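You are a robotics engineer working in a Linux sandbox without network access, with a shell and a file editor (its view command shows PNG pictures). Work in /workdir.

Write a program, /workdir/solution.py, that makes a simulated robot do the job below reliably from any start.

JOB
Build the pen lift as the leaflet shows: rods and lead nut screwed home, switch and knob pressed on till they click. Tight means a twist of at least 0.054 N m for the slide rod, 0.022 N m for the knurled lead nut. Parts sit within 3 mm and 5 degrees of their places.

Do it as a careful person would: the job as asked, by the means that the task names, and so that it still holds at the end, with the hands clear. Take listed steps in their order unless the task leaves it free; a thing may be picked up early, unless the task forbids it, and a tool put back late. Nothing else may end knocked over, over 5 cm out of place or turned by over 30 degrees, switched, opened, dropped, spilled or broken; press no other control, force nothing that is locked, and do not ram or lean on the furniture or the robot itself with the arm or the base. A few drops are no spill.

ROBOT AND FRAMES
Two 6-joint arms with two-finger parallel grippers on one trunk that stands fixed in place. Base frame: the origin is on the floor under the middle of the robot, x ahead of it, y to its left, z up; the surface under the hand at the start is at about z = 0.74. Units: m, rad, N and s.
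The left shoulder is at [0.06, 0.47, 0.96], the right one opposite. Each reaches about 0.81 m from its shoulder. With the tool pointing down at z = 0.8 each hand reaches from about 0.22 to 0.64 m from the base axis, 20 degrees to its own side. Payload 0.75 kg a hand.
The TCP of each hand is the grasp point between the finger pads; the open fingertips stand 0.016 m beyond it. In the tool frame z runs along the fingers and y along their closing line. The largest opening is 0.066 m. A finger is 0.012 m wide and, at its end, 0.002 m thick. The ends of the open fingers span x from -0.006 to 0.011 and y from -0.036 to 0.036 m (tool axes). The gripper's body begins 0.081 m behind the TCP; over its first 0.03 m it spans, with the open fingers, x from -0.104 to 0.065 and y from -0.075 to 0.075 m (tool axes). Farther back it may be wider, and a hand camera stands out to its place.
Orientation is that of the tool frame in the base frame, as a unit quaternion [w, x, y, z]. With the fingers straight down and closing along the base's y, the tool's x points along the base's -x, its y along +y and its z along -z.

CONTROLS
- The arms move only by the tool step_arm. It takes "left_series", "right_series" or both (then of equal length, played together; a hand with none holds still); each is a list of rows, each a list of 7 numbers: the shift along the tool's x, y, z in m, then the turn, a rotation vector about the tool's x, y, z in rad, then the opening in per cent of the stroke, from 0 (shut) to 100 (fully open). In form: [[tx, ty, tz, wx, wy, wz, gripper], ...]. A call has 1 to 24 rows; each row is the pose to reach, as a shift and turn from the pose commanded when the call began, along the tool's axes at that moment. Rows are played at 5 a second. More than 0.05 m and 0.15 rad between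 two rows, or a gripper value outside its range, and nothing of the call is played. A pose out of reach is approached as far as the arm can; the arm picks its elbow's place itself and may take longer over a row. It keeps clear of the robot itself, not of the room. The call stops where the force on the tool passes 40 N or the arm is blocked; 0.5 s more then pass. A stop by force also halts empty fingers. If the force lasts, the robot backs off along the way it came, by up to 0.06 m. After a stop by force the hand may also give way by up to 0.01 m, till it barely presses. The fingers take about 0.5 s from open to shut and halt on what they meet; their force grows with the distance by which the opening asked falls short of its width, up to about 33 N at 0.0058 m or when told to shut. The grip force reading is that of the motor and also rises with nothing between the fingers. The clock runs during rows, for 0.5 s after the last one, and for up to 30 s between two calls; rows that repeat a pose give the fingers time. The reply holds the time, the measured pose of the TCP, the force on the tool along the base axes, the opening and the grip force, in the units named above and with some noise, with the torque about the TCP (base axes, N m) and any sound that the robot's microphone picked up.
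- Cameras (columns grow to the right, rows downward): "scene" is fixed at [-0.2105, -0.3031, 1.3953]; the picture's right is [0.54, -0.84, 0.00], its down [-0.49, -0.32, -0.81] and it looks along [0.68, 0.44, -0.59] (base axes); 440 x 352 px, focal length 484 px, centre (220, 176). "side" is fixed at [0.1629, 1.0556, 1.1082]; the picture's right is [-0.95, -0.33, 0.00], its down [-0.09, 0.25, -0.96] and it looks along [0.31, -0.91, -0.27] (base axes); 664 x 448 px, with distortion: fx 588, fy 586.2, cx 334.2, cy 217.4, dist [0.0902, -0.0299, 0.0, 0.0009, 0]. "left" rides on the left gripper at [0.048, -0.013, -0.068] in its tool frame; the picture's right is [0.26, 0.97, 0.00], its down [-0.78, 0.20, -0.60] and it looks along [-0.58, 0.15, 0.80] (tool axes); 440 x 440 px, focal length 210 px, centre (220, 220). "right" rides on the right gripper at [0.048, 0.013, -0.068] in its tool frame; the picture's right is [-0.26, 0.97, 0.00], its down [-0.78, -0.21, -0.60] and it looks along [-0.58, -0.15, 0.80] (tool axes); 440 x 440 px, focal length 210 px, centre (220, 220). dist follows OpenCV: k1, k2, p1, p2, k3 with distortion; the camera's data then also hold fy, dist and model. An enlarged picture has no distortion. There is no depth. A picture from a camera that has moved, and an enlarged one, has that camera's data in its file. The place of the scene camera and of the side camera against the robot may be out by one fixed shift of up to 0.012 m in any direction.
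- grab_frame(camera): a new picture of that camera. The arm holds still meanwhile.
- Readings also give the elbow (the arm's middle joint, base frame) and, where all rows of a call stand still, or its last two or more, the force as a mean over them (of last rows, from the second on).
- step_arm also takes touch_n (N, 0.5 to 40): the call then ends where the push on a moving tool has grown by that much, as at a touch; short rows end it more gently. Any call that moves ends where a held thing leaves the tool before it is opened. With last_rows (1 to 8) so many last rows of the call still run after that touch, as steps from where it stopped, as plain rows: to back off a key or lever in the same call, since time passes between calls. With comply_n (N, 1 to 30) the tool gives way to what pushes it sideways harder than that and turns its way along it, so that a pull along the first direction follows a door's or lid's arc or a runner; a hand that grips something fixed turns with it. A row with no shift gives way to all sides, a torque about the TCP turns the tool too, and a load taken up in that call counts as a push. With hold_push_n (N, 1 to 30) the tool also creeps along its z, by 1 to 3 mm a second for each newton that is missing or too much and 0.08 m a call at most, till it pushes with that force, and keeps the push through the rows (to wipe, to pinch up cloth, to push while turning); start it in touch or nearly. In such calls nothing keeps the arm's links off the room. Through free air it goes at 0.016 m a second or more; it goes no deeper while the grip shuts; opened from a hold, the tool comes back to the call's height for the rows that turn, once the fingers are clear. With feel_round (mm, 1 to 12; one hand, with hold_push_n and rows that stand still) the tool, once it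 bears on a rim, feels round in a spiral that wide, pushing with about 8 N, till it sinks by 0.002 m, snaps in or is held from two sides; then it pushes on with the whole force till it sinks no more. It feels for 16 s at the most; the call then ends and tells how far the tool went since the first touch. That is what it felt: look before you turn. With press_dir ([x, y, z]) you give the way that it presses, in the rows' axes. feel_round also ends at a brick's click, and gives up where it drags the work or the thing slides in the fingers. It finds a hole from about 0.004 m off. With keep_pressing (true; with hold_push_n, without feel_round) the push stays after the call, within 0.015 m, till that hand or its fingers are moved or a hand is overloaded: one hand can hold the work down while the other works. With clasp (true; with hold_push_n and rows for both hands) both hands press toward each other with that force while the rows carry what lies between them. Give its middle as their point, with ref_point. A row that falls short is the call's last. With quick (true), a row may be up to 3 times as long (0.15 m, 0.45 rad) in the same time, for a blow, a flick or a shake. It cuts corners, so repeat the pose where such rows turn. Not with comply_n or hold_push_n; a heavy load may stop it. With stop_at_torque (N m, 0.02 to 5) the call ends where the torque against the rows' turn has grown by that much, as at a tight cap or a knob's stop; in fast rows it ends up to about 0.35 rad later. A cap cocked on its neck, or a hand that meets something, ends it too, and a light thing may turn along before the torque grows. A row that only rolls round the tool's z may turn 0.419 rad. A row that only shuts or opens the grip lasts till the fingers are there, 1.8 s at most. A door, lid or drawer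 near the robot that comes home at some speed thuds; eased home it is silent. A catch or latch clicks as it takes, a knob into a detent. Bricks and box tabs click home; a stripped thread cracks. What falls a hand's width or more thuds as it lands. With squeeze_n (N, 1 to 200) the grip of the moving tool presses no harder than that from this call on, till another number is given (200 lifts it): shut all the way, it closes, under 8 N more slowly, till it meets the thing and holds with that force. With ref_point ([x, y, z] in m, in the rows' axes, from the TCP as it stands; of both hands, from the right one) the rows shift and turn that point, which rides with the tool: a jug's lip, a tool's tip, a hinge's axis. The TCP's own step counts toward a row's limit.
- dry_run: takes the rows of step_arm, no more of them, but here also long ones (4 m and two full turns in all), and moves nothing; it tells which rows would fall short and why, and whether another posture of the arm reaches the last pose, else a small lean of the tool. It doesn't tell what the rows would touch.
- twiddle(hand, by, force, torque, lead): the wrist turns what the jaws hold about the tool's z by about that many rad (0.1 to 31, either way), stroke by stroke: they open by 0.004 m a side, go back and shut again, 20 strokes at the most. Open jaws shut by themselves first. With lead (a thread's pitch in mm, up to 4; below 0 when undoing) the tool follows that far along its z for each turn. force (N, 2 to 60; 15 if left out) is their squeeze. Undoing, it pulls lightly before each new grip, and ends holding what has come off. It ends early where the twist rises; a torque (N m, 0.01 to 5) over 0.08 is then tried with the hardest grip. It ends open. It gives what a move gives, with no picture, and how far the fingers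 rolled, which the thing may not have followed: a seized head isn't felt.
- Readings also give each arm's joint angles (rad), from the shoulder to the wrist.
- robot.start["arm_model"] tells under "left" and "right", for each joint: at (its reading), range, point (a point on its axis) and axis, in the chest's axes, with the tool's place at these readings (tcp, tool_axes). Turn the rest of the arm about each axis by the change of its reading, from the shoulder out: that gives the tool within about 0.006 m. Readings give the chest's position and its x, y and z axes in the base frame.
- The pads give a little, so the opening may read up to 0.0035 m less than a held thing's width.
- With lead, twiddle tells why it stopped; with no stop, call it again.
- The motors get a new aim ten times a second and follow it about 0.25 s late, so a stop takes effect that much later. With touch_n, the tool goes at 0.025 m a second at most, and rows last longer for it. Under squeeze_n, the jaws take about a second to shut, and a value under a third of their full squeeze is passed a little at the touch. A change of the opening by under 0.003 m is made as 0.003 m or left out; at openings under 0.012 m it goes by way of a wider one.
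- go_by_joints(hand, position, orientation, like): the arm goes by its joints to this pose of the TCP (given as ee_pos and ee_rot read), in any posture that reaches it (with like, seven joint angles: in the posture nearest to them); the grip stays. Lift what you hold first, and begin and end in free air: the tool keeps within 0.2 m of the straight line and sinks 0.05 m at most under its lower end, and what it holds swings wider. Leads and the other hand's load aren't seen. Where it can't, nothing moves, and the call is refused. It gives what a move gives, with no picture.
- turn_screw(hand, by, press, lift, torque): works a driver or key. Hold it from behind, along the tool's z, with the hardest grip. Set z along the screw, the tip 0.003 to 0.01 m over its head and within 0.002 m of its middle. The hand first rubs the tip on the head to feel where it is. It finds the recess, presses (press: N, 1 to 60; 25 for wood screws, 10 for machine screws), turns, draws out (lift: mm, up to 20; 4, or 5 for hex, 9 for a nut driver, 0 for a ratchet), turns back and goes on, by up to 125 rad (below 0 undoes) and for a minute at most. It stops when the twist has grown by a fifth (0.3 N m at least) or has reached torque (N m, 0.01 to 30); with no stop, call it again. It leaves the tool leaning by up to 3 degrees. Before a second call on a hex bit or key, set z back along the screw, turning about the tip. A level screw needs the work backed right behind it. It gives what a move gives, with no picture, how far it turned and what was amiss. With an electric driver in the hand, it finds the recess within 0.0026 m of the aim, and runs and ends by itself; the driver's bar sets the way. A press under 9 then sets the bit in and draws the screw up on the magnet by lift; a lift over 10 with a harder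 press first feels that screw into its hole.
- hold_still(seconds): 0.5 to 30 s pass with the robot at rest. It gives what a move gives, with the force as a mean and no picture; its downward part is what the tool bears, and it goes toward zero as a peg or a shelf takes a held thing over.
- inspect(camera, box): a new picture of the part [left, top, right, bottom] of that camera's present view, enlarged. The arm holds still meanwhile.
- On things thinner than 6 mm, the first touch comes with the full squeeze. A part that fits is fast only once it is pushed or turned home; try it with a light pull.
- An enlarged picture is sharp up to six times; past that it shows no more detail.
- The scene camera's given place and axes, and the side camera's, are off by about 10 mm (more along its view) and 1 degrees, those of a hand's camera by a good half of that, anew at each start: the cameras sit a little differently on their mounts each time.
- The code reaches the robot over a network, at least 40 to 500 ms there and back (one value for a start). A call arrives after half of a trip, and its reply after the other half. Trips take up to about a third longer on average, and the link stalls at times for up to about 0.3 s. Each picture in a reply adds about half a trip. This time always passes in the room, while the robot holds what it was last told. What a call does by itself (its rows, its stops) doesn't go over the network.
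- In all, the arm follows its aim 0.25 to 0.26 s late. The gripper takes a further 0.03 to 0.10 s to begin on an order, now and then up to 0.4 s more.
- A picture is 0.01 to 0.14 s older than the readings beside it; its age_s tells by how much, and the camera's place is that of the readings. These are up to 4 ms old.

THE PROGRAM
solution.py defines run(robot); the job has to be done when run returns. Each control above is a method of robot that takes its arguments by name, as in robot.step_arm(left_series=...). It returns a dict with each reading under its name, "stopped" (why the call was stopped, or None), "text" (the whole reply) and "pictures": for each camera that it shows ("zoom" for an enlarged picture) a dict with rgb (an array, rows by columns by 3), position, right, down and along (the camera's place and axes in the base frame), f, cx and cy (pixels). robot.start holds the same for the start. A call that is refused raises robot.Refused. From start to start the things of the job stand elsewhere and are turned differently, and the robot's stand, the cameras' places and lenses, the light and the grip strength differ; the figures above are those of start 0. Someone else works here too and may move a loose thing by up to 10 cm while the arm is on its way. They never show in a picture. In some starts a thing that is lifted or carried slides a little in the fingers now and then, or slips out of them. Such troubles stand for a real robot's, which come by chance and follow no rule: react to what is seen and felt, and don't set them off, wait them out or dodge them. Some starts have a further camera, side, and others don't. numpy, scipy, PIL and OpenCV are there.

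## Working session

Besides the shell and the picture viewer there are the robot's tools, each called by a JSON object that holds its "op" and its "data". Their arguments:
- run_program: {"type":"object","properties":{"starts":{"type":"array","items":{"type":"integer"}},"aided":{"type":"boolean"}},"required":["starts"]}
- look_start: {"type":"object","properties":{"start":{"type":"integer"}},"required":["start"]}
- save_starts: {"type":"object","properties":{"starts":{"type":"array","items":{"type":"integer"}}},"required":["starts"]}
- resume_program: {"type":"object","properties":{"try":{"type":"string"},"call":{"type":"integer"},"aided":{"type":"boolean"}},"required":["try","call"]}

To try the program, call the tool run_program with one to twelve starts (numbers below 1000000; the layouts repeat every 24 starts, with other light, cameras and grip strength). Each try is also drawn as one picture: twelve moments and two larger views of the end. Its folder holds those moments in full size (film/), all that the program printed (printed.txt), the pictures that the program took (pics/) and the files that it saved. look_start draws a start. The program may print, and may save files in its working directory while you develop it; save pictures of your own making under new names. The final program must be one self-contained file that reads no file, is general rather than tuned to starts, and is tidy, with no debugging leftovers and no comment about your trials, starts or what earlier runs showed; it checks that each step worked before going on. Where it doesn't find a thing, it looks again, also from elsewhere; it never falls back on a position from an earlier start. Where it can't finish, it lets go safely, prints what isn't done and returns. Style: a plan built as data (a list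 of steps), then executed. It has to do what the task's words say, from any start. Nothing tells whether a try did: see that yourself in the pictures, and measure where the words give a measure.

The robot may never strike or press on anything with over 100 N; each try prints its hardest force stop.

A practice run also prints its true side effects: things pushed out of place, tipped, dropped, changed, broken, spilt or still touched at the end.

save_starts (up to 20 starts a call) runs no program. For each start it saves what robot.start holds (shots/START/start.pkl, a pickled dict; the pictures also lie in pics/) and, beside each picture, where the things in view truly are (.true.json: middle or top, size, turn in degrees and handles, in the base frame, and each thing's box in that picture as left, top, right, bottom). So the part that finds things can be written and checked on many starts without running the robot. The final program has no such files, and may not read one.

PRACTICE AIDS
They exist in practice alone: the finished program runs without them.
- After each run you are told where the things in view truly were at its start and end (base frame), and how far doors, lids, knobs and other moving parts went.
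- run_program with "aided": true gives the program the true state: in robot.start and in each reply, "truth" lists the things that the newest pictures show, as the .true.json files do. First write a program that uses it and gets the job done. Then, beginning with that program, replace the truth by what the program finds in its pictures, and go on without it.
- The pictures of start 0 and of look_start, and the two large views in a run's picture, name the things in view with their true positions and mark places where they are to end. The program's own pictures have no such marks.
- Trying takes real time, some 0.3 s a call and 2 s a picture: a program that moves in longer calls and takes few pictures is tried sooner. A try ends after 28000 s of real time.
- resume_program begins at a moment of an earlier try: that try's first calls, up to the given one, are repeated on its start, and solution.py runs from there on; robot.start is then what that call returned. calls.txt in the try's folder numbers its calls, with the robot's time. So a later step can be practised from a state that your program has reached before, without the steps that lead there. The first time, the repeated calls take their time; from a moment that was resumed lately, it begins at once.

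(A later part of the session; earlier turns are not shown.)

```bash
cd /workdir; cat src/a_kin.py src/b_fit.py src/c_hand.py
```

```text
import time  #D
from contextlib import contextmanager
from functools import cached_property, lru_cache

import cv2
import numpy as np
from scipy import ndimage
from scipy.spatial.transform import Rotation

EX, EY, EZ = np.eye(3)
MM = 0.001
TABLE = 0.74


# ---------------------------------------------------------------- geometry

def unit(v):
    return v / np.maximum(np.linalg.norm(v, axis=-1, keepdims=True), 1e-12)


def norm(v):
    return float(np.linalg.norm(v))


def wrap(a, period=2 * np.pi):
    return (a + period / 2) % period - period / 2


def turn(w):
    """Rotation matrix of a rotation vector."""
    return cv2.Rodrigues(np.asarray(w, float))[0]


def turn_vector(R):
    return Rotation.from_matrix(R).as_rotvec()


def nearest_rotation(M):
    return Rotation.from_matrix(M).as_matrix()


def frame(p=(0, 0, 0), R=None):
    T = np.eye(4)
    T[:3, 3] = p
    if R is not None:
        T[:3, :3] = R
    return T


def inv(T):
    return frame(-T[:3, :3].T @ T[:3, 3], T[:3, :3].T)


def apply(T, points):
    return np.asarray(points, float) @ T[:3, :3].T + T[:3, 3]


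def shifted(T, d):
    return frame(T[:3, 3] + d, T[:3, :3])


def angle_between(a, b):
    return float(np.arctan2(norm(np.cross(a, b)), np.dot(a, b)))


def swing(a, b):
    """The smallest rotation that takes direction a to direction b."""
    axis = np.cross(a, b)
    if norm(axis) < 1e-9:
        axis = np.cross(a, EX if abs(a[0]) < 0.9 else EY)
    return turn(unit(axis) * angle_between(a, b))


def blend(A, B, s):
    R = turn(s * turn_vector(B[:3, :3] @ A[:3, :3].T)) @ A[:3, :3]
    return frame(A[:3, 3] + s * (B[:3, 3] - A[:3, 3]), R)


def heading(a):
    return np.array([np.cos(a), np.sin(a), 0.0])


def tool_axes(azimuth, pitch=0.0):
    """Fingers down and the camera on the side `azimuth`; pitch > 0 lifts the camera over the fingers."""
    return turn(EZ * azimuth) @ np.diag([1.0, -1.0, -1.0]) @ turn(EY * pitch)


# ---------------------------------------------------------------- arm kinematics

class Kinematics:
    """A six-joint arm with a spherical wrist, measured from the robot's own arm model."""
    JOINTS = [0, 1, 3, 4, 5, 6]

    def __init__(self, start, hand):
        model = start["arm_model"][hand]
        at = np.array(model["at"])[self.JOINTS]
        points = np.array(model["point"])[self.JOINTS]
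        axes = np.array(model["axis"])[self.JOINTS]
        self.low, self.high = np.array(model["range"])[self.JOINTS].T
        self.side = float(np.sign(axes[0, 2]))
        self.shoulder = points[1] + np.round(start["chest position"], 3)
        upper = points[2] - points[1]
        self.upper = norm(upper)
        self.fore = round(norm(points[4] - points[2]), 3)
        self.hand = norm(np.array(model["tcp"]) - points[4])
        self.crank = np.arctan2(upper @ heading(self.side * at[0]), upper[2]) - at[1]
        tool = frame(self.shoulder - points[1] + model["tcp"], nearest_rotation(np.array(model["tool_axes"]).T))
        self.zero = self.inverse(tool, 1.0, -1.0) - at

    def chain(self, q):
        """The tool's pose, and a point on each joint's axis with that axis."""
        s = self.side
        R1 = turn(EZ * s * q[0])
        R3 = R1 @ turn(EY * (q[1] + q[2]))
        R4 = R3 @ turn(EZ * s * q[3])
        R5 = R4 @ turn(EY * q[4])
        elbow = self.shoulder + R1 @ turn(EY * (q[1] + self.crank))[:, 2] * self.upper
        wrist = elbow + R3[:, 2] * self.fore
        T = frame(wrist + R5[:, 2] * self.hand, R5 @ turn(EZ * s * q[5]))
        points = np.array([self.shoulder, self.shoulder, elbow, wrist, wrist, wrist])
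        axes = np.array([s * EZ, R1[:, 1], R1[:, 1], s * R3[:, 2], R4[:, 1], s * R5[:, 2]])
        return T, points, axes

    def forward(self, q):
        return self.chain(q)[0]

    def jacobian(self, q):
        T, points, axes = self.chain(q)
        return np.vstack([np.cross(axes, T[:3, 3] - points).T, axes.T])

    def inverse(self, T, stretch=0.992, margin=0.03):
        """Joint angles for a tool pose (elbow up, wrist not flipped), or None."""
        d = T[:3, 3] - T[:3, 2] * self.hand - self.shoulder
        reach = norm(d)
        if not 0.16 < reach < stretch * (self.upper + self.fore):
            return None
        yaw = np.arctan2(d[1], d[0])
        bend = np.arccos((reach ** 2 - self.upper ** 2 - self.fore ** 2) / (2 * self.upper * self.fore))
        lean = (np.arctan2(np.hypot(d[0], d[1]), d[2])
                - np.arctan2(self.fore * np.sin(bend), self.upper + self.fore * np.cos(bend)))
        W = (turn(EZ * yaw) @ turn(EY * (lean + bend))).T @ T[:3, :3]
        q = np.array([self.side * yaw, lean - self.crank, bend + self.crank,
                      self.side * np.arctan2(W[1, 2], W[0, 2]), np.arccos(np.clip(W[2, 2], -1, 1)),
                      self.side * np.arctan2(W[2, 1], -W[2, 0])])
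        return q if np.all(q > self.low + margin) and np.all(q < self.high - margin) else None


# ---------------------------------------------------------------- pictures and model fitting

class View:
    """A picture with its lens, the camera's pose and the pixels that the fingers leave free."""

    def __init__(self, picture, pose, free=None):
        self.rgb = np.ascontiguousarray(picture["rgb"])
        self.f = float(picture["f"])
        self.centre = np.array([picture["cx"], picture["cy"]]) - 0.5
        self.size = np.array(self.rgb.shape[1::-1])
        self.pose = pose
        self.free = np.ones(self.rgb.shape[:2], bool) if free is None else free

    @property
    @lru_cache(maxsize=6)
    def smooth(self):
        return cv2.GaussianBlur(self.rgb.astype(np.float32), (0, 0), 0.7)

    def seen_from(self, pose):
        """The same picture, with the camera's pose given in another frame."""
        other = object.__new__(View)
        other.__dict__.update(self.__dict__, pose=pose)
        return other

    def towards(self, point, cell, half):
        """The view cut out round a point and turned to face it, with pixels as wide as `cell` there."""
        eye = self.pose[:3, 3]
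        lens = {"f": norm(point - eye) / cell, "cx": half + 0.5, "cy": half + 0.5}
        pose = frame(eye, swing(self.pose[:3, 2], point - eye) @ self.pose[:3, :3])
        pixels = np.indices((2 * half + 1,) * 2).T
        uv = self.project(eye + np.dstack([(pixels - half) / lens["f"], np.ones(pixels.shape[:2])]) @ pose[:3, :3].T)
        shrink = cell * self.f / self.depth(point)
        image = self.rgb if shrink < 1.5 else cv2.GaussianBlur(self.rgb, (0, 0), shrink / 3)
        return View({"rgb": self.sample(uv, image), **lens}, pose, self.shows(uv, 1))

    def project(self, points):
        c = apply(inv(self.pose), points)
        return c[..., :2] / np.maximum(c[..., 2:], 1e-3) * self.f + self.centre

    def depth(self, point):
        return (point - self.pose[:3, 3]) @ self.pose[:3, 2]

    def ray(self, uv):
        xy = (np.asarray(uv, float) - self.centre) / self.f
        return np.concatenate([xy, np.ones_like(xy[..., :1])], -1) @ self.pose[:3, :3].T

    def on_level(self, uv, z):
        d = self.ray(uv)
        return self.pose[:3, 3] + d * (z - self.pose[2, 3]) / np.minimum(d[..., 2:], -1e-3)

    def shows(self, uv, border=3):
        inside = np.all((uv > border) & (uv < self.size - 1 - border), axis=-1)
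        ij = np.clip(np.round(uv), 0, self.size - 1).astype(int)
        return inside & self.free[ij[..., 1], ij[..., 0]]

    def sample(self, uv, image=None):
        grid = uv.reshape(len(uv), -1, 2).astype(np.float32)
        image = self.smooth if image is None else image
        values = cv2.remap(image, grid, None, cv2.INTER_LINEAR, borderMode=cv2.BORDER_REPLICATE)
        return values.reshape(*uv.shape[:-1], -1)

    def edges_across(self, uv, normals, reach):
        """Offsets and strengths (0 to 1) of the colour edges along each normal."""
        steps = np.arange(-reach - 2, reach + 3.0)
        line = uv[:, None] + steps[:, None] * normals[:, None]
        sideways = np.array([-2.0, 0.0, 2.0])[:, None] * (normals[:, ::-1] * [1, -1])[:, None]
        colour = self.sample(line[:, :, None] + sideways[:, None]).mean(2)
        g = np.linalg.norm(colour[:, 2:] - colour[:, :-2], axis=2) / 2
        a, b, c = g[:, :-2], g[:, 1:-1], g[:, 2:]
        peak = (b > a) & (b >= c) & self.shows(line[:, 2:-2], 1)
        offsets = steps[2:-2] + np.where(peak, (a - c) / np.minimum(2 * (a - 2 * b + c), -1e-6), 0)
        floor = 3.0 + 0.03 * colour[:, 2:-2].mean(2)
        return offsets, peak * b ** 2 / (b ** 2 + floor ** 2)


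class Shape:
    """The edges of a part and the solids that hide them; built in mm, kept in m."""

    def __init__(self, step=2.0, bore=0.0):
        self.step, self.bore = step, bore * MM
        self.points, self.tangents = np.zeros((0, 3)), np.zeros((0, 3))
        self.flank = np.zeros(0)
        self.drums, self.blocks = np.zeros((0, 5)), np.zeros((0, 6))

    def _add(self, points, tangents, flank=0.0):
        self.points = np.vstack([self.points, points * MM])
        self.tangents = np.vstack([self.tangents, np.broadcast_to(tangents, points.shape)])
        self.flank = np.r_[self.flank, np.full(len(points), flank * MM)]
        return self

    def line(self, a, b, flank=0.0):
        a, b = np.array(a, float), np.array(b, float)
        n = max(1, int(norm(b - a) / self.step + 0.3719))
        return self._add(a + ((np.arange(n) + 0.5) / n)[:, None] * (b - a), unit(b - a), flank)

    def ring(self, r, z, at=(0, 0), least=20):
        a = np.linspace(0, 2 * np.pi, max(least, int(2 * np.pi * r / self.step)), endpoint=False)
        return self._add(np.c_[at[0] + r * np.cos(a), at[1] + r * np.sin(a), z + 0 * a],
                         np.c_[-np.sin(a), np.cos(a), 0 * a])

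    def drum(self, r, z0, z1, at=(0, 0), rims=(0, 1)):
        self.drums = np.vstack([self.drums, np.array([*at, r, z0, z1]) * MM])
        for i in rims:
            self.ring(r, (z0, z1)[i], at)
        return self.line([*at, z0], [*at, z1], r).line([*at, z0], [*at, z1], -r)

    def oblong(self, x0, x1, y0, y1, z, corner=0.0):
        for y in (y0, y1):
            self.line([x0 + corner, y, z], [x1 - corner, y, z])
        for x in (x0, x1):
            self.line([x, y0 + corner, z], [x, y1 - corner, z])
        return self

    def solid(self, x0, x1, y0, y1, z0, z1):
        self.blocks = np.vstack([self.blocks, np.array([x0, y0, z0, x1, y1, z1]) * MM])
        return self

    def block(self, x0, x1, y0, y1, z0, z1, corner=0.0):
        self.oblong(x0, x1, y0, y1, z0, corner).oblong(x0, x1, y0, y1, z1, corner)
        return self.solid(x0, x1, y0, y1, z0, z1)

    def near(self, point, radius):
        """The same solids, with only the edges near a point."""
        other, keep = Shape(), np.linalg.norm(self.points - point, axis=1) < radius
        other.points, other.tangents, other.flank = self.points[keep], self.tangents[keep], self.flank[keep]
        other.drums, other.blocks = self.drums, self.blocks
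        return other

    def join(self, other, offset):
        """Adds another shape, shifted by `offset`."""
        x, y, z = offset
        self.points, self.tangents = np.vstack([self.points, other.points + offset]), np.vstack([self.tangents, other.tangents])
        self.flank = np.r_[self.flank, other.flank]
        self.drums = np.vstack([self.drums, other.drums + [x, y, 0, z, z]])
        self.blocks = np.vstack([self.blocks, other.blocks + [x, y, z, x, y, z]])

    def outline_from(self, eye):
        """Edge points as seen from `eye`: those on a drum's axis move out to its flanks."""
        d = eye[:2] - self.points[:, :2]
        distance = np.maximum(np.linalg.norm(d, axis=1), 1e-6)
        u = d / distance[:, None]
        r = np.abs(self.flank)
        c = np.minimum(r / distance, 1.0)
        points = self.points.copy()
        points[:, :2] += (r * c)[:, None] * u + (self.flank * np.sqrt(1 - c * c))[:, None] * u[:, ::-1] * [-1, 1]
        return points, c < 0.9

    def first_hit(self, eye, points, grow=0.0):
        """The share of the way from `eye` to each point at which it meets a solid; infinite where it doesn't."""
        d = points - eye
        d = np.where(np.abs(d) < 1e-9, 1e-9, d).T

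        def through(x, y, r):
            o = eye[:2] - (x, y)
            a, b = d[0] ** 2 + d[1] ** 2, o @ d[:2]
            root = np.sqrt(np.maximum(b * b - a * (o @ o - r * r), 0))
            return (-b - root) / a, (-b + root) / a

        first, spans = np.full(len(points), np.inf), []
        for block in self.blocks:
            t0, t1 = (block[:3] - grow - eye)[:, None] / d, (block[3:] + grow - eye)[:, None] / d
            spans.append((np.minimum(t0, t1).max(0), np.maximum(t0, t1).min(0)))
        for x, y, r, z0, z1 in self.drums:
            near, far = through(x, y, r + grow)
            t0, t1 = (z0 - grow - eye[2]) / d[2], (z1 + grow - eye[2]) / d[2]
            spans.append((np.maximum(near, np.minimum(t0, t1)), np.minimum(far, np.maximum(t0, t1))))
        into, out = through(0, 0, self.bore - grow) if self.bore else (0, 0)
        for near, far in spans:
            near = np.where((into < near) & (near < out), out, near)
            first = np.where((near < far) & (near < first) & (far > 0), near, first)
        return first

    def hides(self, eye, points, grow=-0.15 * MM):
        """Which points lie behind or inside the solids, as seen from `eye`."""
        return self.first_hit(eye, points, grow) < 1

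    @cached_property
    def bounds(self):
        x, y, r, z0, z1 = self.drums.T
        boxes = np.vstack([self.blocks, np.c_[x - r, y - r, z0, x + r, y + r, z1]])
        return np.array([boxes[:, :3].min(0), boxes[:, 3:].max(0)])

    def distance(self, points):
        """Signed distance of each point from the solids."""
        p = points[:, None]
        beyond = [np.maximum(self.blocks[:, :3] - p, p - self.blocks[:, 3:]),
                  np.stack([np.linalg.norm(p[..., :2] - self.drums[:, :2], axis=2) - self.drums[:, 2],
                            np.maximum(self.drums[:, 3] - p[..., 2], p[..., 2] - self.drums[:, 4])], -1)]
        return np.hstack([np.linalg.norm(np.maximum(b, 0), axis=2) + np.minimum(b.max(2), 0) for b in beyond]).min(1)

    @cached_property
    def skins(self):
        """Points spread over the surface of each solid."""
        skins = [box_skin(block[:3], block[3:], 7 * MM) for block in self.blocks]
        for x, y, r, z0, z1 in self.drums:
            skins.append(np.array([[x, y, z] + r * heading(a) for z in np.linspace(z0, z1, 2 + int((z1 - z0) / 0.012))
                                   for a in np.linspace(0, 2 * np.pi, 4 * int(1 + r / 0.004), endpoint=False)]))
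        return skins

    @cached_property
    def skin(self):
        return np.vstack(self.skins)


def box_skin(low, high, step):
    grid = np.stack(np.meshgrid(*[np.linspace(a, b, 2 + int((b - a) / step)) for a, b in zip(low, high)]), -1)
    return grid[np.any((grid == low) | (grid == high), axis=-1)]


def visible_edges(view, shape, pose, screens=()):
    """Indices, places, pixels and picture normals of the edge points that the view shows."""
    eye = view.pose[:3, 3]
    local, keep = shape.outline_from(apply(inv(pose), eye))
    points = apply(pose, local)
    uv = view.project(points)
    index = np.flatnonzero(keep & (view.depth(points) > 0.01) & view.shows(uv))
    index = index[~shape.hides(apply(inv(pose), eye), local[index])]
    for other, at in screens:
        index = index[~other.hides(apply(inv(at), eye), apply(inv(at), points[index]), 0.7 * MM)]
    points, uv = points[index], uv[index]
    along = unit(view.project(points + 1e-4 * shape.tangents[index] @ pose[:3, :3].T) - uv)
    return index, points, uv, along[:, ::-1] * [1, -1]


def edge_rows(view, points, normals, pivot):
    """How each point moves along its picture normal when the part shifts, or turns about `pivot`."""
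    c = apply(inv(view.pose), points)
    g = np.c_[normals, -np.sum(normals * c[:, :2], 1) / c[:, 2]] * (view.f / c[:, 2:])
    g = g @ view.pose[:3, :3].T
    return np.c_[g, np.cross(points - pivot, g)]


def nudged(pose, x, pivot):
    R = turn(x[3:])
    return frame(pivot + x[:3] + R @ (pose[:3, 3] - pivot), R @ pose[:3, :3])


def spread(shift, tilt, yaw=None, height=None):
    """A pose's uncertainty, from mm and degrees."""
    return np.r_[np.array([shift, shift, shift if height is None else height]) * MM,
                 np.radians([tilt, tilt, tilt if yaw is None else yaw])]


class Fit:
    """Pulls a shape's edges onto the edges in some views, from a guess with a known spread."""

    def __init__(self, views, shape, guess, doubt, start=None, reach=2 * MM, screens=(), pivot=None):
        pose = guess if start is None else start
        local = shape.points.mean(0) if pivot is None else pivot
        prior = np.diag(1 / doubt ** 2)
        self.pose, self.support, self.count, self.information = pose, 0.0, 0, np.zeros((6, 6))
        self.pivot = apply(pose, local)
        finest = min(max(v.depth(apply(pose, local)), 0.03) / v.f for v in views)
        levels = max(2, int(np.ceil(np.log2(max(reach / finest, 1.0)))) + 2)
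        for level in range(levels):
            centre = apply(pose, local)
            off = np.r_[centre - apply(guess, local), turn_vector(pose[:3, :3] @ guess[:3, :3].T)]
            looks = [self._look(v, shape, pose, centre, reach / 2 ** level, screens) for v in views]
            looks = [look for look in looks if look]
            if not looks:
                self.support = 0.0
                return
            x = np.zeros(6)
            for _ in range(4):
                H, g, weights = np.zeros((6, 6)), np.zeros(6), []
                for rows, offsets, strengths, sigma in looks:
                    w = strengths * np.exp(-0.5 * ((offsets - (rows @ x)[:, None]) / sigma) ** 2)
                    best = np.arange(len(w)), w.argmax(1)
                    weighted = rows.T * w[best] / sigma ** 2
                    H += weighted @ rows
                    g += weighted @ offsets[best]
                    weights.append(w[best])
                x = np.linalg.solve(H + prior, g - prior @ off)
            pose = nudged(pose, x, centre)
        weights = np.concatenate(weights)
        self.pose, self.pivot, self.information = pose, apply(pose, local), H
        self.support, self.count = float(weights.mean()), len(weights)

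    def weight(self, error):
        """What the fit tells of the pose, if the camera's own pose is out by this spread."""
        return self.information @ np.linalg.inv(4 * np.eye(6) + np.diag(error ** 2) @ self.information)

    @staticmethod
    def _look(view, shape, pose, centre, reach, screens):
        _, points, uv, normals = visible_edges(view, shape, pose, screens)
        if len(points) < 5:
            return None
        sigma = float(np.clip(reach * view.f / np.median(view.depth(points)), 1.0, 16.0))
        return (edge_rows(view, points, normals, centre), *view.edges_across(uv, normals, int(2 * sigma) + 2), sigma)


class EdgeMap:
    """Edge strength by direction in a shrunken picture, for sliding outlines over it."""
    BINS = 8

    def __init__(self, view, scale, pad):
        self.view, self.scale, self.pad = view, min(scale, 1.0), int(pad * min(scale, 1.0)) + 1
        image = cv2.resize(view.smooth, None, fx=self.scale, fy=self.scale, interpolation=cv2.INTER_AREA)
        gx, gy = cv2.Sobel(image, -1, 1, 0) / 8, cv2.Sobel(image, -1, 0, 1) / 8
        xx, xy, yy = (cv2.transform(p, np.ones((1, 3))) for p in (gx * gx, gx * gy, gy * gy))
        total = xx + yy + 1e-6
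        free = cv2.resize(view.free.astype(np.uint8), total.shape[::-1], interpolation=cv2.INTER_NEAREST)
        strength = total / (total + (4 + 0.04 * image[..., 1]) ** 2)
        self.maps = []
        for a in np.arange(self.BINS) * np.pi / self.BINS:
            c, s = float(np.cos(a)), float(np.sin(a))
            share = (c * c * xx + 2 * c * s * xy + s * s * yy) / total
            layer = np.where(free, strength * share * share * share, np.float32(0.15))
            layer = 0.5 * (layer + cv2.dilate(layer, np.ones((3, 3), np.uint8)))
            self.maps.append(np.pad(layer, self.pad + 1))

    def scores(self, uv, normals, most=150):
        """How well these edge points are borne out, for each shift within the pad."""
        side = 2 * self.pad + 1
        pick = np.linspace(0, len(uv) - 1, min(most, len(uv))).astype(int)
        bins = np.round(np.arctan2(normals[pick, 1], normals[pick, 0]) / np.pi * self.BINS).astype(int) % self.BINS
        total = np.zeros((side, side), np.float32)
        for (u, v), b in zip((((uv[pick] + 0.5) * self.scale).astype(int) + 1).tolist(), bins.tolist()):
            total += self.maps[b][v:v + side, u:u + side]
        return total / max(len(pick), 10)

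    def slide(self, shape, pose, screens=()):
        """The best score of the shape's outline within the pad, and the pose shifted there."""
        view = self.view
        _, points, uv, normals = visible_edges(view, shape, pose, screens)
        if len(uv) < 10:
            return 0.0, pose
        _, best, _, where = cv2.minMaxLoc(self.scores(uv, normals))
        middle, eye = points.mean(0), view.pose[:3, 3]
        aim = view.ray(view.project(middle) + (np.array(where) - self.pad) / self.scale)
        return best, shifted(pose, eye + unit(aim) * norm(middle - eye) - middle)


def best_fit(views, shape, guesses, doubt, pad=8 * MM, screens=(), pivot=None, keep=3, cell=0.7 * MM):
    """Slide each guessed pose over the first view, refine the likeliest ones and return the best fit."""
    view = views[0]
    pixel = max(view.depth(apply(guesses[0], shape.points.mean(0) if pivot is None else pivot)), 0.05) / view.f
    edges = EdgeMap(view, pixel / cell, pad / pixel)
    starts = sorted(((*edges.slide(shape, guess, screens), guess) for guess in guesses), key=lambda s: -s[0])
    fits = [Fit(views, shape, guess, doubt, start, 2 * cell, screens, pivot) for _, start, guess in starts[:keep]]
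    return max(fits, key=lambda fit: fit.support * min(fit.count, 40))


def joint_fit(views, shape, pose, screens=()):
    """The pose that views with slightly wrong camera places agree on, and the evidence for it."""
    for reach in (1.5 * MM, 0.8 * MM, 0.8 * MM):
        fits = [Fit([view], shape, pose, spread(1.5, 3 * reach / MM), reach=reach, screens=screens) for view in views]
        pivot = apply(pose, shape.points.mean(0))
        weights = [fit.support * fit.weight(spread(1, 0.5)) for fit in fits]
        pull = sum(weight @ np.r_[fit.pivot - pivot, turn_vector(fit.pose[:3, :3] @ pose[:3, :3].T)]
                   for weight, fit in zip(weights, fits))
        pose = nudged(pose, np.linalg.solve(sum(weights) + np.diag(spread(5, 10) ** -2), pull), pivot)
    return pose, sum(fit.count * (fit.support - 0.25) for fit in fits)


# ---------------------------------------------------------------- the gripper's shape

STROKE = 66 * MM
PADS = np.array([3.3, 0.0, 15.3]) * MM
# Sections of a finger in mm: z, least and greatest x, inner and outer y beyond half the opening.
FINGER = np.array([[15.3, -1.6, 8.3, 0.0, 2.0], [-20, -14.3, 15.4, 3.5, 15.5], [-38, -21, 23, 5.3, 23],
                   [-49, -25, 29, 6.7, 25], [-64, -24, 27, 8, 25], [-81, -18, 21, 8, 26]])


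def finger_corners(width, side, sections=FINGER):
    corners = [[[x, side * (y + width / 2 / MM), z] for x, y in ((x0, y0), (x1, y0), (x1, y1), (x0, y1))]
               for z, x0, x1, y0, y1 in sections]
    return np.array(corners) * MM


@lru_cache
def hand_cloud(width_mm):
    """Balls (x, y, z, radius) that cover the hand, with a margin that grows away from the fingertips."""
    points = []
    for z in (15.3, 11, 6, 0, -7, -14, -22, -30, -39, -49, -60, -71):
        x0, x1, y0, y1 = (np.interp(-z, -FINGER[:, 0], column) for column in FINGER.T[1:])
        ring = box_skin([x0, y0 + width_mm / 2], [x1, y1 + width_mm / 2], 4 + (15.3 - z) / 12)
        points += [np.c_[ring * [1, side], np.full(len(ring), z)] for side in (-1, 1)]
    for low, high in (([-22, -75, -110], [25, 75, -77]), ([-84, -22, -110], [66, 22, -82]),
                      ([-106, -22, -135], [-50, 22, -96]), ([44, -25, -92], [68, 25, -68])):
        points.append(box_skin(low, high, 13))
    points = np.vstack(points)
    margin = 0.05 * np.linalg.norm(points - [3.3, 0, 15.3], axis=1) * np.clip((15.3 - points[:, 2]) / 60, 0, 1)
    return np.vstack([np.c_[points, margin], [[0, 0, z, 52] for z in (-130, -165, -200)]]) * MM


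def finger_outline(width):
    """The edges of the fingers that the hand's own camera sees against the room."""
    shape = Shape(1.0)
    for side in (-1, 1):
        y = width / 2 / MM - 0.07
        inner, outer = np.array([-1.59, side * y, 15.34]), np.array([8.25, side * (y + 2.03), 15.34])
        shape.line(inner, [8.25, side * y, 15.34])
        shape.line(inner, inner + 55 * np.array([-0.359, side * 0.101, -1]))
        shape.line(outer, outer + 36 * np.array([0.199, side * 0.443, -1]))
    return shape


def free_of_fingers(view, width):
    """The pixels not covered by the fingers; the view's pose is given in the tool frame."""
    covered = np.zeros(view.rgb.shape[:2], np.uint8)
    for side in (-1, 1):
        uv = np.clip(view.project(finger_corners(width, side)), -3e4, 3e4)
        for pair in zip(uv, uv[1:]):
            cv2.fillConvexPoly(covered, cv2.convexHull(np.vstack(pair).round().astype(np.int32)), 1)
    grow = 2 * int(1.5 + view.f / 250) + 1
    return cv2.dilate(covered, np.ones((grow, grow), np.uint8)) == 0


def fit_camera_mount(picture, nominal, width):
    """Where the camera truly sits in the tool frame, judged from the fingers in its picture."""
    view, shape = View(picture, nominal), finger_outline(width)
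    edges = EdgeMap(view, 0.5, 50)
    guesses = [edges.slide(shape, frame(nominal[:3, :3] @ [x, y, z]))
               for x in (-0.008, 0, 0.008) for y in (-0.008, 0, 0.008) for z in np.arange(-7, 8) * 0.003]
    guesses.sort(key=lambda guess: -guess[0])
    fits = [Fit([view], shape, np.eye(4), spread(10, 1), start, 3 * MM, pivot=nominal[:3, 3])
            for _, start in guesses[:4]]
    best = max(fits, key=lambda fit: fit.support * fit.count)
    return inv(best.pose) @ nominal, best.support
```

```bash
cd /workdir; cat src/e_parts.py src/f_survey.py src/g_bench.py src/h_plan.py
```

```text
# ---------------------------------------------------------------- the things of the job (sizes in mm)

BOARD_TOP = 9 * MM
ROD_X, ROD_Y = 52.0, 10.0
SEAT_X, PEN_Y = 26.3, -42.0
HOLDERS = {"slide rod": [(70.5, 76), (5, 76)], "pen": [(72, 12)]}


def board_shape():
    return Shape(6.0).block(-109.8, 109.8, -109.8, 109.8, 0, 9, corner=2)


def holder_board_shape():
    shape = board_shape()
    for at in HOLDERS["slide rod"]:
        shape.drum(11.35, 9, 44.4, at)
    return shape.drum(12, 9, 51.5, HOLDERS["pen"][0]).drum(4.5, 9, 17, (-75, 8)).drum(4.5, 9, 17, (-15, 8))


def peg_board_shape():
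    shape = board_shape().solid(-75, -67, -82, -42, 9, 15.5).solid(-5, 3, -82, -42, 9, 15.5)
    for x, y, top in ((-78, 77, 16), (-20, 77, 16), (36, 77, 13), (-78, 20, 13), (-20, 20, 13), (36, 20, 14),
                      (76, -62, 13)):
        shape.drum(4.7, 9, top, (x, y), rims=())
    return shape


def leaflet_shape():
    return Shape(8.0).oblong(-210, 210, 0, 300, 0).solid(-212, 212, -2, 302, -60, 0)


def base_shape():
    shape = Shape(3.0).oblong(-84.7, 84.7, -54.7, 54.7, 13.8, 2).oblong(-85, 85, -55, 55, 0, 2)
    shape.solid(-84.8, 84.8, -54.8, 54.8, 0, 13.8)
    for x in (-ROD_X, ROD_X):
        shape.drum(10.6, 13.8, 30, (x, ROD_Y)).ring(4.45, 30, (x, ROD_Y))
    shape.block(-25.6, 25.6, ROD_Y - 25.6, ROD_Y + 25.6, 13.8, 21.4, 1)
    return shape.oblong(-21.5, 21.5, ROD_Y - 21.5, ROD_Y + 21.5, 21.4, 1)


def motor_shape():
    shape = Shape().oblong(-21, 21, -21, 21, 0, 4).oblong(-21, 21, -21, 21, 38, 4)
    shape.solid(-21, 21, -17, 17, 0, 38).solid(-17, 17, -21, 21, 0, 38)
    for x, y in ((1, 1), (1, -1), (-1, 1), (-1, -1)):
        shape.line([21 * x, 17 * y, 38], [17 * x, 21 * y, 38]).ring(1.6, 38, (15.6 * x, 15.6 * y), 8)
        shape.line([21 * x, 17 * y, 0], [21 * x, 17 * y, 38]).line([17 * x, 21 * y, 0], [17 * x, 21 * y, 38])
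    return shape.drum(11, 38, 40, rims=(1,)).drum(4, 40, 104, rims=()).drum(3, 104, 153.5, rims=(1,))


def rod_shape():
    shape = Shape().drum(3, 0, 8, rims=(0,)).drum(4.97, 8, 112)
    return shape.drum(3.4, 112, 121.3, rims=(1,)).ring(1.9, 123)


def pen_shape():
    shape = Shape().drum(1, 0, 12, rims=()).drum(5.5, 12, 62, rims=(0,))
    return shape.drum(7.9, 62, 68).drum(5.5, 68, 106.6, rims=(1,)).ring(4.1, 108)


def carriage_shape():
    shape = Shape(2.5).block(-70, 70, -15, 15, 0, 16, 2).solid(-11.9, 11.9, -55.9, -14, 0, 16.2)
    for z in (0, 16.2):
        shape.line([-10, -55.9, z], [10, -55.9, z])
        for x in (-11.9, 11.9):
            shape.line([x, -54, z], [x, -16, z])
    shape.ring(9.85, 16, (-ROD_X, 0)).ring(9.85, 16, (ROD_X, 0)).ring(4.7, 16).ring(5.8, 16.2, (0, PEN_Y))
    return shape.oblong(SEAT_X - 7.7, SEAT_X + 7.7, -12.4, 12.4, 19.3)


def bridge_shape():
    shape = Shape(2.5).block(-65, 65, -13.9, 13.9, 0, 12, 2).ring(9.9, 12, least=60).ring(4, 0)
    for z in (0, 12):
        shape.ring(3.8, z, (-ROD_X, 0)).ring(3.8, z, (ROD_X, 0))
    return shape


def switch_shape():
    shape = Shape(1.2).block(-6, 6, -9.9, 9.9, 0, 14.9, 0.5).drum(2.2, 14.9, 18.4)
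    for x, y in ((1, 1), (1, -1), (-1, 1), (-1, -1)):
        shape.line([6 * x, 9.9 * y, 0], [6 * x, 9.9 * y, 14.9])
    return shape


def tube(r, height, bore, *rings, rims=(0, 1)):
    """A tube with further rings, each given by its radius and its distance from either end."""
    shape = Shape(1.2, bore).drum(r, 0, height, rims=rims)
    for ring, z in rings:
        shape.ring(ring, z).ring(ring, height - z)
    return shape


def nut_shape():
    shape = Shape(1.2, 4.1).drum(10.9, 0, 11).drum(6.5, 11, 16, rims=(0,))
    return shape.ring(6.25, 16).ring(4.5, 16).ring(4.5, 0)


def knob_shape():
    shape = Shape(1.2).drum(13.75, 0, 12).drum(13, 12, 14.8, rims=(1,))
    return shape.drum(11.8, 14.8, 16, rims=(1,)).ring(3.6, 0)


class Kind:
    """A kind of part. It looks the same `folds` times a turn (0: round), and also upside down if it `flips`.

    Its `colours` are those of the faces that look up; a bearing's ends have a `seal` of another colour.
    Each pinch is the point between the fingertips, the heading of the closing line and the width there.
    """

    def __init__(self, name, shape, colours, pinches, folds=0, flips=False, weight=0.2, middle=None, seal=None):
        self.name, self.shape, self.folds, self.flips, self.weight = name, shape, folds, flips, weight
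        self.colours, self.seal = colours.split(), seal
        self.pinches = [(np.array(point) * MM, heading(a), width * MM) for point, a, width in pinches]
        self.middle = shape.bounds.mean(0) if middle is None else np.array(middle) * MM
        self.radius = norm(np.ptp(shape.bounds, axis=0)) / 2
        self.span = np.abs(shape.bounds - self.middle).min(0).max()
        self.height = float(shape.bounds[1, 2])


def all_round(width, *heights):
    return [((0, 0, z), a, width) for z in heights for a in np.arange(12) * np.pi / 12]


BASE = Kind("base", base_shape(), "grey dark", [((0, ROD_Y, 16), a, 51.2) for a in (0, np.pi / 2)], folds=1,
            weight=2.0)
MOTOR = Kind("motor", motor_shape(), "grey dark", all_round(8, 82) + [((0, 0, 22), a, 42) for a in (0, np.pi / 2)],
             folds=1, weight=2.0, middle=(0, 0, 19))
ROD = Kind("slide rod", rod_shape(), "grey dark", all_round(10, 94))
SLEEVE = Kind("stop sleeve", tube(9, 34, 5.3, (5.9, 0)), "grey", all_round(18, 20), flips=True)
CARRIAGE = Kind("carriage", carriage_shape(), "orange", [((x, 0, 6), np.pi / 2, 30) for x in (-22, 22)], folds=1,
                middle=(0, -7, 8))
BUSH = Kind("linear bearing", tube(9.5, 29, 0, (9.2, 0), (7.95, 0), (9.5, 3.8), rims=()), "grey",
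            all_round(19, 18), flips=True, seal="dark")
NUT = Kind("lead nut", nut_shape(), "brass", all_round(21.8, 5))
SWITCH = Kind("switch", switch_shape(), "blue red", [((0, 0, 7), np.pi / 2, 19.8), ((0, 0, 7), 0, 12)], folds=2)
BUMPER = Kind("bumper", tube(11, 10, 5.3, (6.5, 0), (5.3, 1.2)), "dark", all_round(22, 4), flips=True)
BRIDGE = Kind("bridge", bridge_shape(), "orange", [((x, 0, 4), np.pi / 2, 27.8) for x in (0, -15, 15)], folds=2)
BEARING = Kind("red bearing", tube(9.5, 8, 3.2, (8.03, 0), (5.32, 0), (3.85, 0)), "grey", all_round(19, 3),
               flips=True, seal="red")
KNOB = Kind("knob", knob_shape(), "dark", all_round(27.5, 5))
PEN = Kind("pen", pen_shape(), "green", all_round(11, 90))
WEIGHT = Kind("weight", tube(12.5, 15, 5.8, (6.5, 0)), "orange", all_round(25, 5), flips=True)


# ---------------------------------------------------------------- calibration on the boards

def upright(x, y, z, yaw):
    return frame([x, y, z], turn(EZ * yaw))


def yaw_of(pose):
    return float(np.arctan2(pose[1, 0], pose[0, 0]))


def table_grid(cell, z):
    x, y = np.meshgrid(np.arange(0.16, 0.86, cell), np.arange(-0.6, 0.86, cell), indexing="ij")
    return np.stack([x, y, np.full_like(x, z)], -1)


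def votes(views, images, points):
    """The mean of one image per view at these points; the sharper a view is there, the more it counts."""
    total, count = 0.0, 0.02
    for view, image in zip(views, images):
        uv, rays = view.project(points), points - view.pose[:3, 3]
        distance = np.linalg.norm(rays, axis=-1)
        weight = (view.shows(uv) & (rays[..., 2] < -0.5 * distance)) * np.minimum(view.f * MM / distance, 1) ** 2
        total, count = total + weight * view.sample(uv, image)[..., 0], count + weight
    return (total / count).astype(np.float32)


def wooden(view):
    r, g, b = np.moveaxis(view.smooth + 3, -1, 0)
    return ((r > g) & (r < 1.55 * g) & (b < 0.92 * g) & (b > 0.42 * g) & (g > 45)).astype(np.float32)


def find_boards(views, z):
    """Rough poses of the two wooden boards, the left one first."""
    cell = 8 * MM
    points = table_grid(cell, z + BOARD_TOP)
    wood = votes(views, [wooden(view) for view in views], points)
    around = (np.indices((45, 45)).transpose(1, 2, 0) - 22) * cell
    yaws, scores = np.radians(np.arange(-135, -45, 3)), []
    for yaw in yaws:
        out = np.abs(around @ turn(EZ * yaw)[:2, :2]).max(2)
        inside, rim = out < 0.11, (out > 0.11) & (out < 0.135)
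        scores.append(cv2.filter2D(wood, -1, (inside / inside.sum() - rim / rim.sum()).astype(np.float32)))
    best, boards = np.max(scores, 0) * (np.abs(points[..., 1] - 0.15) < 0.55), []
    for _ in range(2):
        at = np.unravel_index(best.argmax(), best.shape)
        boards.append(upright(*points[at][:2], z, yaws[np.argmax(scores, 0)[at]]))
        best[np.linalg.norm(points - points[at], axis=2) < 0.2] = 0
    return sorted(boards, key=lambda pose: -pose[1, 3])


def rough_sightings(views, shape, poses):
    """Fits of the boards' outlines to the wood-coloured areas, for arms that are not calibrated yet."""
    sightings = []
    for view in views:
        wood = cv2.GaussianBlur(cv2.medianBlur(wooden(view), 5) * 100, (0, 0), 1.0)
        plain = view.seen_from(view.pose)
        plain.rgb = np.dstack([wood] * 3)
        edges = EdgeMap(plain, 0.33, 0.2 * view.f)
        for index, pose in enumerate(poses):
            turned = [pose @ frame(R=turn(EZ * yaw)) for yaw in (-0.06, 0, 0.06)]
            start = max((edges.slide(shape, guess) for guess in turned), key=lambda found: found[0])[1]
            fit = Fit([plain], shape, pose, spread(30, 3), start, 8 * MM)
            if fit.count > 50 and fit.support > 0.35:
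                sightings.append((view, index, fit))
    return sightings


def fine_sightings(views, shapes, poses, error):
    """Fits of the landmarks' edges, which lie up to `error` mm from where they are expected."""
    fits = [(view, index, Fit([view], shape, pose, spread(error, error / 6), reach=error * MM))
            for view in views for index, (shape, pose) in enumerate(zip(shapes, poses))]
    return [found for found in fits if found[2].count > 40 and found[2].support > 0.4]


def calibrate(arms, sightings, poses, looseness=1.0):
    """Joint offsets, table height and landmark poses that make all sightings of the landmarks agree."""
    rows = []
    for view, index, fit in sightings:
        values, vectors = np.linalg.eigh(fit.weight(spread(0.7, 0.12)) / looseness ** 2)
        rows.append((view, index, inv(view.pose) @ fit.pose, apply(inv(fit.pose), fit.pivot),
                     (vectors * np.sqrt(np.maximum(values, 0))).T))

    def unpack(x):
        mounts = [nudged(arm.mount, np.r_[0, 0, 0, tip, 0], PADS) for arm, tip in zip(arms, x[12:16].reshape(2, 2))]
        return x[:12].reshape(2, 6), mounts, [upright(a, b, x[16], yaw) for a, b, yaw in x[17:].reshape(-1, 3)]

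    def misses(x):
        offsets, mounts, marks = unpack(x)
        out = []
        for view, index, in_camera, pivot, weight in rows:
            a = arms.index(view.arm)
            seen = view.arm.kin.forward(view.q + offsets[a]) @ mounts[a] @ in_camera
            skew = seen[:3, :3] @ marks[index][:3, :3].T
            out.append(weight @ np.r_[apply(seen, pivot) - apply(marks[index], pivot),
                                      (skew - skew.T)[[2, 0, 1], [1, 2, 0]] / 2])
        return np.array(out)

    x = np.r_[arms[0].offsets, arms[1].offsets, np.zeros(4), poses[0][2, 3],
              np.ravel([[*T[:2, 3], yaw_of(T)] for T in poses])]
    expected = np.r_[np.zeros(16), TABLE, x[17:]]
    doubt = np.r_[np.full(12, 0.05), np.full(4, 0.004), 0.002, np.full(len(x) - 17, 0.1)]
    for _ in range(12):
        miss = misses(x)
        slopes = np.stack([(misses(x + 1e-5 * e) - miss) / 1e-5 for e in np.eye(len(x))], -1)
        step = np.zeros(len(x))
        for _ in range(8):
            size = np.linalg.norm(miss + slopes @ step, axis=1, keepdims=True)
            trust = 1 / np.sqrt(1 + (size / max(2.5, np.median(size))) ** 2)
            step = -np.linalg.lstsq(np.vstack([(trust[..., None] * slopes).reshape(-1, len(x)), np.diag(1 / doubt)]),
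                                    np.r_[(trust * miss).ravel(), (x - expected) / doubt], rcond=None)[0]
        x = x + step
        if np.abs(step).max() < 3e-4:
            break
    (arms[0].offsets, arms[1].offsets), (arms[0].mount, arms[1].mount), marks = unpack(x)
    return marks, float(np.median(size))


# ---------------------------------------------------------------- what stands where, and free ways between it

class Thing:
    """A part: loose on the table, in a hand (`hold`, tool frame) or fitted (`seat`, the base's frame)."""

    def __init__(self, kind, pose):
        self.kind, self.pose = kind, pose
        self.hold = self.seat = self.width = None
        self.moved, self.turns, self.is_fast = False, 0.0, False

    @property
    def middle(self):
        return apply(self.pose, self.kind.middle)

    def distance(self, point):
        return self.kind.shape.distance(apply(inv(self.pose), point[None]))[0]


def balls_at(pose, balls):
    return np.c_[apply(pose, balls[:, :3]), balls[:, 3] if balls.shape[1] > 3 else np.zeros(len(balls))]


def arm_balls(arm, q, width, thin=1):
    """Balls that cover the hand and the forearm."""
    T, points, _ = arm.kin.chain(q + arm.offsets)
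    forearm = np.c_[np.linspace(points[2], points[3], 7), np.full(7, 0.05)]
    return np.vstack([balls_at(T, hand_cloud(round(width / MM))[::-thin]), forearm])


class Bench:
    CELL = 5 * MM

    def __init__(self):
        self.level = TABLE
        self.bare = None
        self.fixtures, self.planned = [], []
        self.things = []
        self.base = None

    def move_base(self, pose):
        self.base.pose = pose
        for thing in self.fitted():
            thing.pose = pose @ thing.seat

    def fitted(self, kind=None):
        return [t for t in self.things if t.seat is not None and kind in (None, t.kind)]

    def loose(self, kind=None):
        return [t for t in self.things if t.seat is None and t.hold is None and kind in (None, t.kind)]

    def assembly(self, steps=None):
        """The shape of the base with the parts that are on it, or with those of these steps."""
        shape = Shape()
        for part in self.fitted() if steps is None else [self.base, *steps]:
            shape.join(part.kind.shape, part.seat[:3, 3])
        return shape

    @contextmanager
    def as_planned(self):
        """Counts the finished pen lift among the obstacles for a while."""
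        fixtures, self.fixtures = self.fixtures, self.fixtures[:3] + self.planned
        try:
            yield
        finally:
            self.fixtures = fixtures

    def is_covered(self, thing):
        above = apply(thing.pose, thing.kind.shape.skin) + EZ * 6 * MM
        return any(t.kind.shape.distance(apply(inv(t.pose), above)).min() < -1.5 * MM and t.middle[2] > thing.middle[2]
                   for t in self.loose() if t is not thing)

    def lacks(self, kind):
        return sum(t.kind is kind for t in self.things) < max(1, sum(step.kind is kind for step in PLAN))

    def holders(self, kind):
        places = [[x * MM, y * MM, BOARD_TOP] for x, y in HOLDERS.get(kind.name, [])]
        return apply(self.fixtures[0][1], np.reshape(places, (-1, 3)))

    def solids(self, *skip):
        return self.fixtures + [(t.kind.shape, t.pose) for t in self.things if t.hold is None and t not in skip]

    def gaps(self, balls, *skip, far=0.03, table=True):
        """How far each ball is from the nearest obstacle, up to `far`."""
        gaps = np.minimum(balls[:, 2] - balls[:, 3] - self.level if table else np.full(len(balls), far), far)
        index = np.flatnonzero(balls[:, 2] < self.level + 0.35)
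        points, reach = balls[index, :3], balls[index, 3] + far
        for shape, pose in self.solids(*skip):
            low, high = shape.bounds
            middle, half = apply(pose, (low + high) / 2), np.abs(pose[:3, :3]) @ (high - low) / 2
            near = np.flatnonzero(np.abs(points[:, 1] - middle[1]) < half[1] + reach)
            near = near[(np.abs(points[near] - middle) - half).max(1) < reach[near]]
            if len(near):
                distance = shape.distance(apply(inv(pose), points[near])) - reach[near] + far
                gaps[index[near]] = np.minimum(gaps[index[near]], distance)
        return gaps

    def off_boards(self, points):
        """How far points lie beyond the edges of the boards; below zero over one."""
        return np.min([np.abs(apply(inv(pose), points)[..., :2]).max(-1) for _, pose in self.fixtures[:2]], 0) - 0.11

    def levels_near(self, point, radius):
        """The heights at which a part may rest here: on the mat, a board, its pegs or the base plate."""
        off = self.off_boards(point)
        on_base = self.base is not None and self.base.distance(point) < radius
        return self.level + np.array([0, BOARD_TOP, 14 * MM])[[off > -radius, off < radius, off < 0 or on_base]]

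    def spots(self, *skip):
        """Level places on the mat and the boards, with the free radius round each."""
        grid, found = table_grid(self.CELL, self.level), []
        off = self.off_boards(grid)
        skins = np.vstack([apply(pose, shape.skin) for shape, pose in self.solids(*skip)])
        for free, height in ((self.bare & (off > 0), 0), (off < 0, BOARD_TOP)):
            cells = (skins[skins[:, 2] > self.level + height + 2 * MM] - grid[0, 0])[:, :2] / self.CELL
            free[tuple(np.clip(np.round(cells), 0, np.array(free.shape) - 1).astype(int).T)] = False
            radius = (ndimage.distance_transform_edt(free) - 0.5) * self.CELL
            found.append(np.dstack([grid + EZ * height, radius])[::2, ::2].reshape(-1, 4))
        found = np.vstack(found)
        return found[found[:, 3] > 0.015]

    def room(self, arm, poses, width, *skip):
        """The hand's least clearance over these tool poses; None if the arm can't reach one of them."""
        path = [arm.joints_for(pose) for pose in poses]
        if any(q is None for q in path) or np.ptp(path, axis=0).max() > 2:
            return None
        return self.gaps(np.vstack([arm_balls(arm, q, width) for q in path]), *skip, far=0.015).min()

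    def route(self, arm, goal, load=None):
        """Joint readings that lead to a tool pose, over whatever stands in the way."""
        ends = arm.q, arm.joints_for(goal)
        if ends[1] is None:
            raise Trouble(f"the {arm.hand} arm can't reach there")
        best = None
        for height in (0, 0.09, 0.14, 0.19, 0.24, 0.29, 0.34):
            vias = [raised(arm, pose, self.level + height) for pose in (arm.pose, goal)]
            corners = [ends[0], *[q for q in vias if q is not None], ends[1]]
            path = np.vstack([np.linspace(a, b, 2 + int(joint_way(b - a) / 0.015))
                              for a, b in zip(corners, corners[1:])])
            balls = [arm_balls(arm, q, arm.width, 3) for q in path]
            if load:
                balls = [np.vstack([b, balls_at(arm.pose_at(q) @ load.hold, load.kind.shape.skin)])
                         for b, q in zip(balls, path)]
            gaps = self.gaps(np.vstack(balls)).reshape(len(path), -1).min(1)
            way = np.r_[0, np.cumsum([joint_way(step) for step in np.diff(path, axis=0)])]
            wanted = np.minimum(0.022, np.minimum(gaps[0] + 0.08 * way, gaps[-1] + 0.08 * (way[-1] - way)) - 2 * MM)
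            lack = max((wanted - gaps).max(), 0)
            if best is None or lack < best[0] - MM:
                best = lack, gaps.min() - min(gaps[0], gaps[-1], 6 * MM), corners
            if lack < MM:
                break
        if best[1] < -3 * MM:
            raise Trouble(f"the {arm.hand} arm has no free way")
        return [q for via in best[2][1:-1] for q in (via, via)] + [ends[1]]


def joint_way(step):
    """About how far the hand's corners travel when the joints make this step."""
    return norm(step * [0.5, 0.45, 0.35, 0.15, 0.2, 0.08])


def raised(arm, pose, z):
    """Joint readings for a tool pose lifted to a height, and drawn in as far as that takes."""
    if z < pose[2, 3] + 0.01:
        return None
    inward = unit((arm.kin.shoulder - pose[:3, 3]) * [1, 1, 0])
    tries = (arm.joints_for(shifted(pose, EZ * (z - pose[2, 3]) + inward * d), 0.975) for d in np.arange(0, 0.2, 0.01))
    return next((q for q in tries if q is not None), None)


# ---------------------------------------------------------------- the plan

class Step:
    """One part's way into the pen lift. Heights are those of its underside over the table, in mm.

    It meets the shaft or hole that guides it at the first of the `entries`; the others are further
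    heights at which it may catch. `finish` is how it is made fast, `pitch` how far the hand may lean
    (degrees), and `fall` how far it may slide down by itself after the fingers have opened.
    """

    def __init__(self, number, kind, x, y, z, entries, finish="release", pitch=30, fall=0, lead=0, squeeze=35):
        self.number, self.kind, self.finish = number, kind, finish
        self.seat = frame(np.array([x, ROD_Y + y, z]) * MM)
        self.entries = (np.array(entries) - z) * MM
        self.pitch, self.fall, self.lead, self.squeeze = np.radians(pitch), fall * MM, lead * MM, squeeze


THREAD_TURNS = 6
PLAN = [
    Step(2, MOTOR, 0, 0, 14, [21.4]),
    Step(3, ROD, ROD_X, 0, 22, [28.5], "screw", pitch=0, lead=1),
    Step(3, ROD, -ROD_X, 0, 22, [28.5], "screw", pitch=0, lead=1),
    Step(4, SLEEVE, ROD_X, 0, 30, [145, 135], fall=35),
    Step(4, SLEEVE, -ROD_X, 0, 30, [145, 135], fall=35),
    Step(5, CARRIAGE, 0, 0, 64, [168, 145, 135, 118], fall=20),
    Step(6, BUSH, ROD_X, 0, 68, [145, 135, 80]),
    Step(6, BUSH, -ROD_X, 0, 68, [145, 135, 80]),
    Step(7, NUT, 0, 0, 80, [168, 118, 87.5], "screw", pitch=0, lead=1.25, squeeze=15),
    Step(7, SWITCH, SEAT_X, 0, 80, [83.5], "press", pitch=10),
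    Step(8, BUMPER, ROD_X, 0, 97, [145, 135], fall=5),
    Step(8, BUMPER, -ROD_X, 0, 97, [145, 135], fall=5),
    Step(9, BRIDGE, 0, 0, 135, [168, 145], pitch=20),
    Step(10, BEARING, 0, 0, 142, [168, 147], pitch=20, fall=6),
    Step(11, KNOB, 0, 0, 156, [168], "press", pitch=10),
    Step(12, PEN, 0, PEN_Y, 18, [80, 68]),
    Step(13, WEIGHT, 0, PEN_Y, 86, [126], fall=20),
]
```

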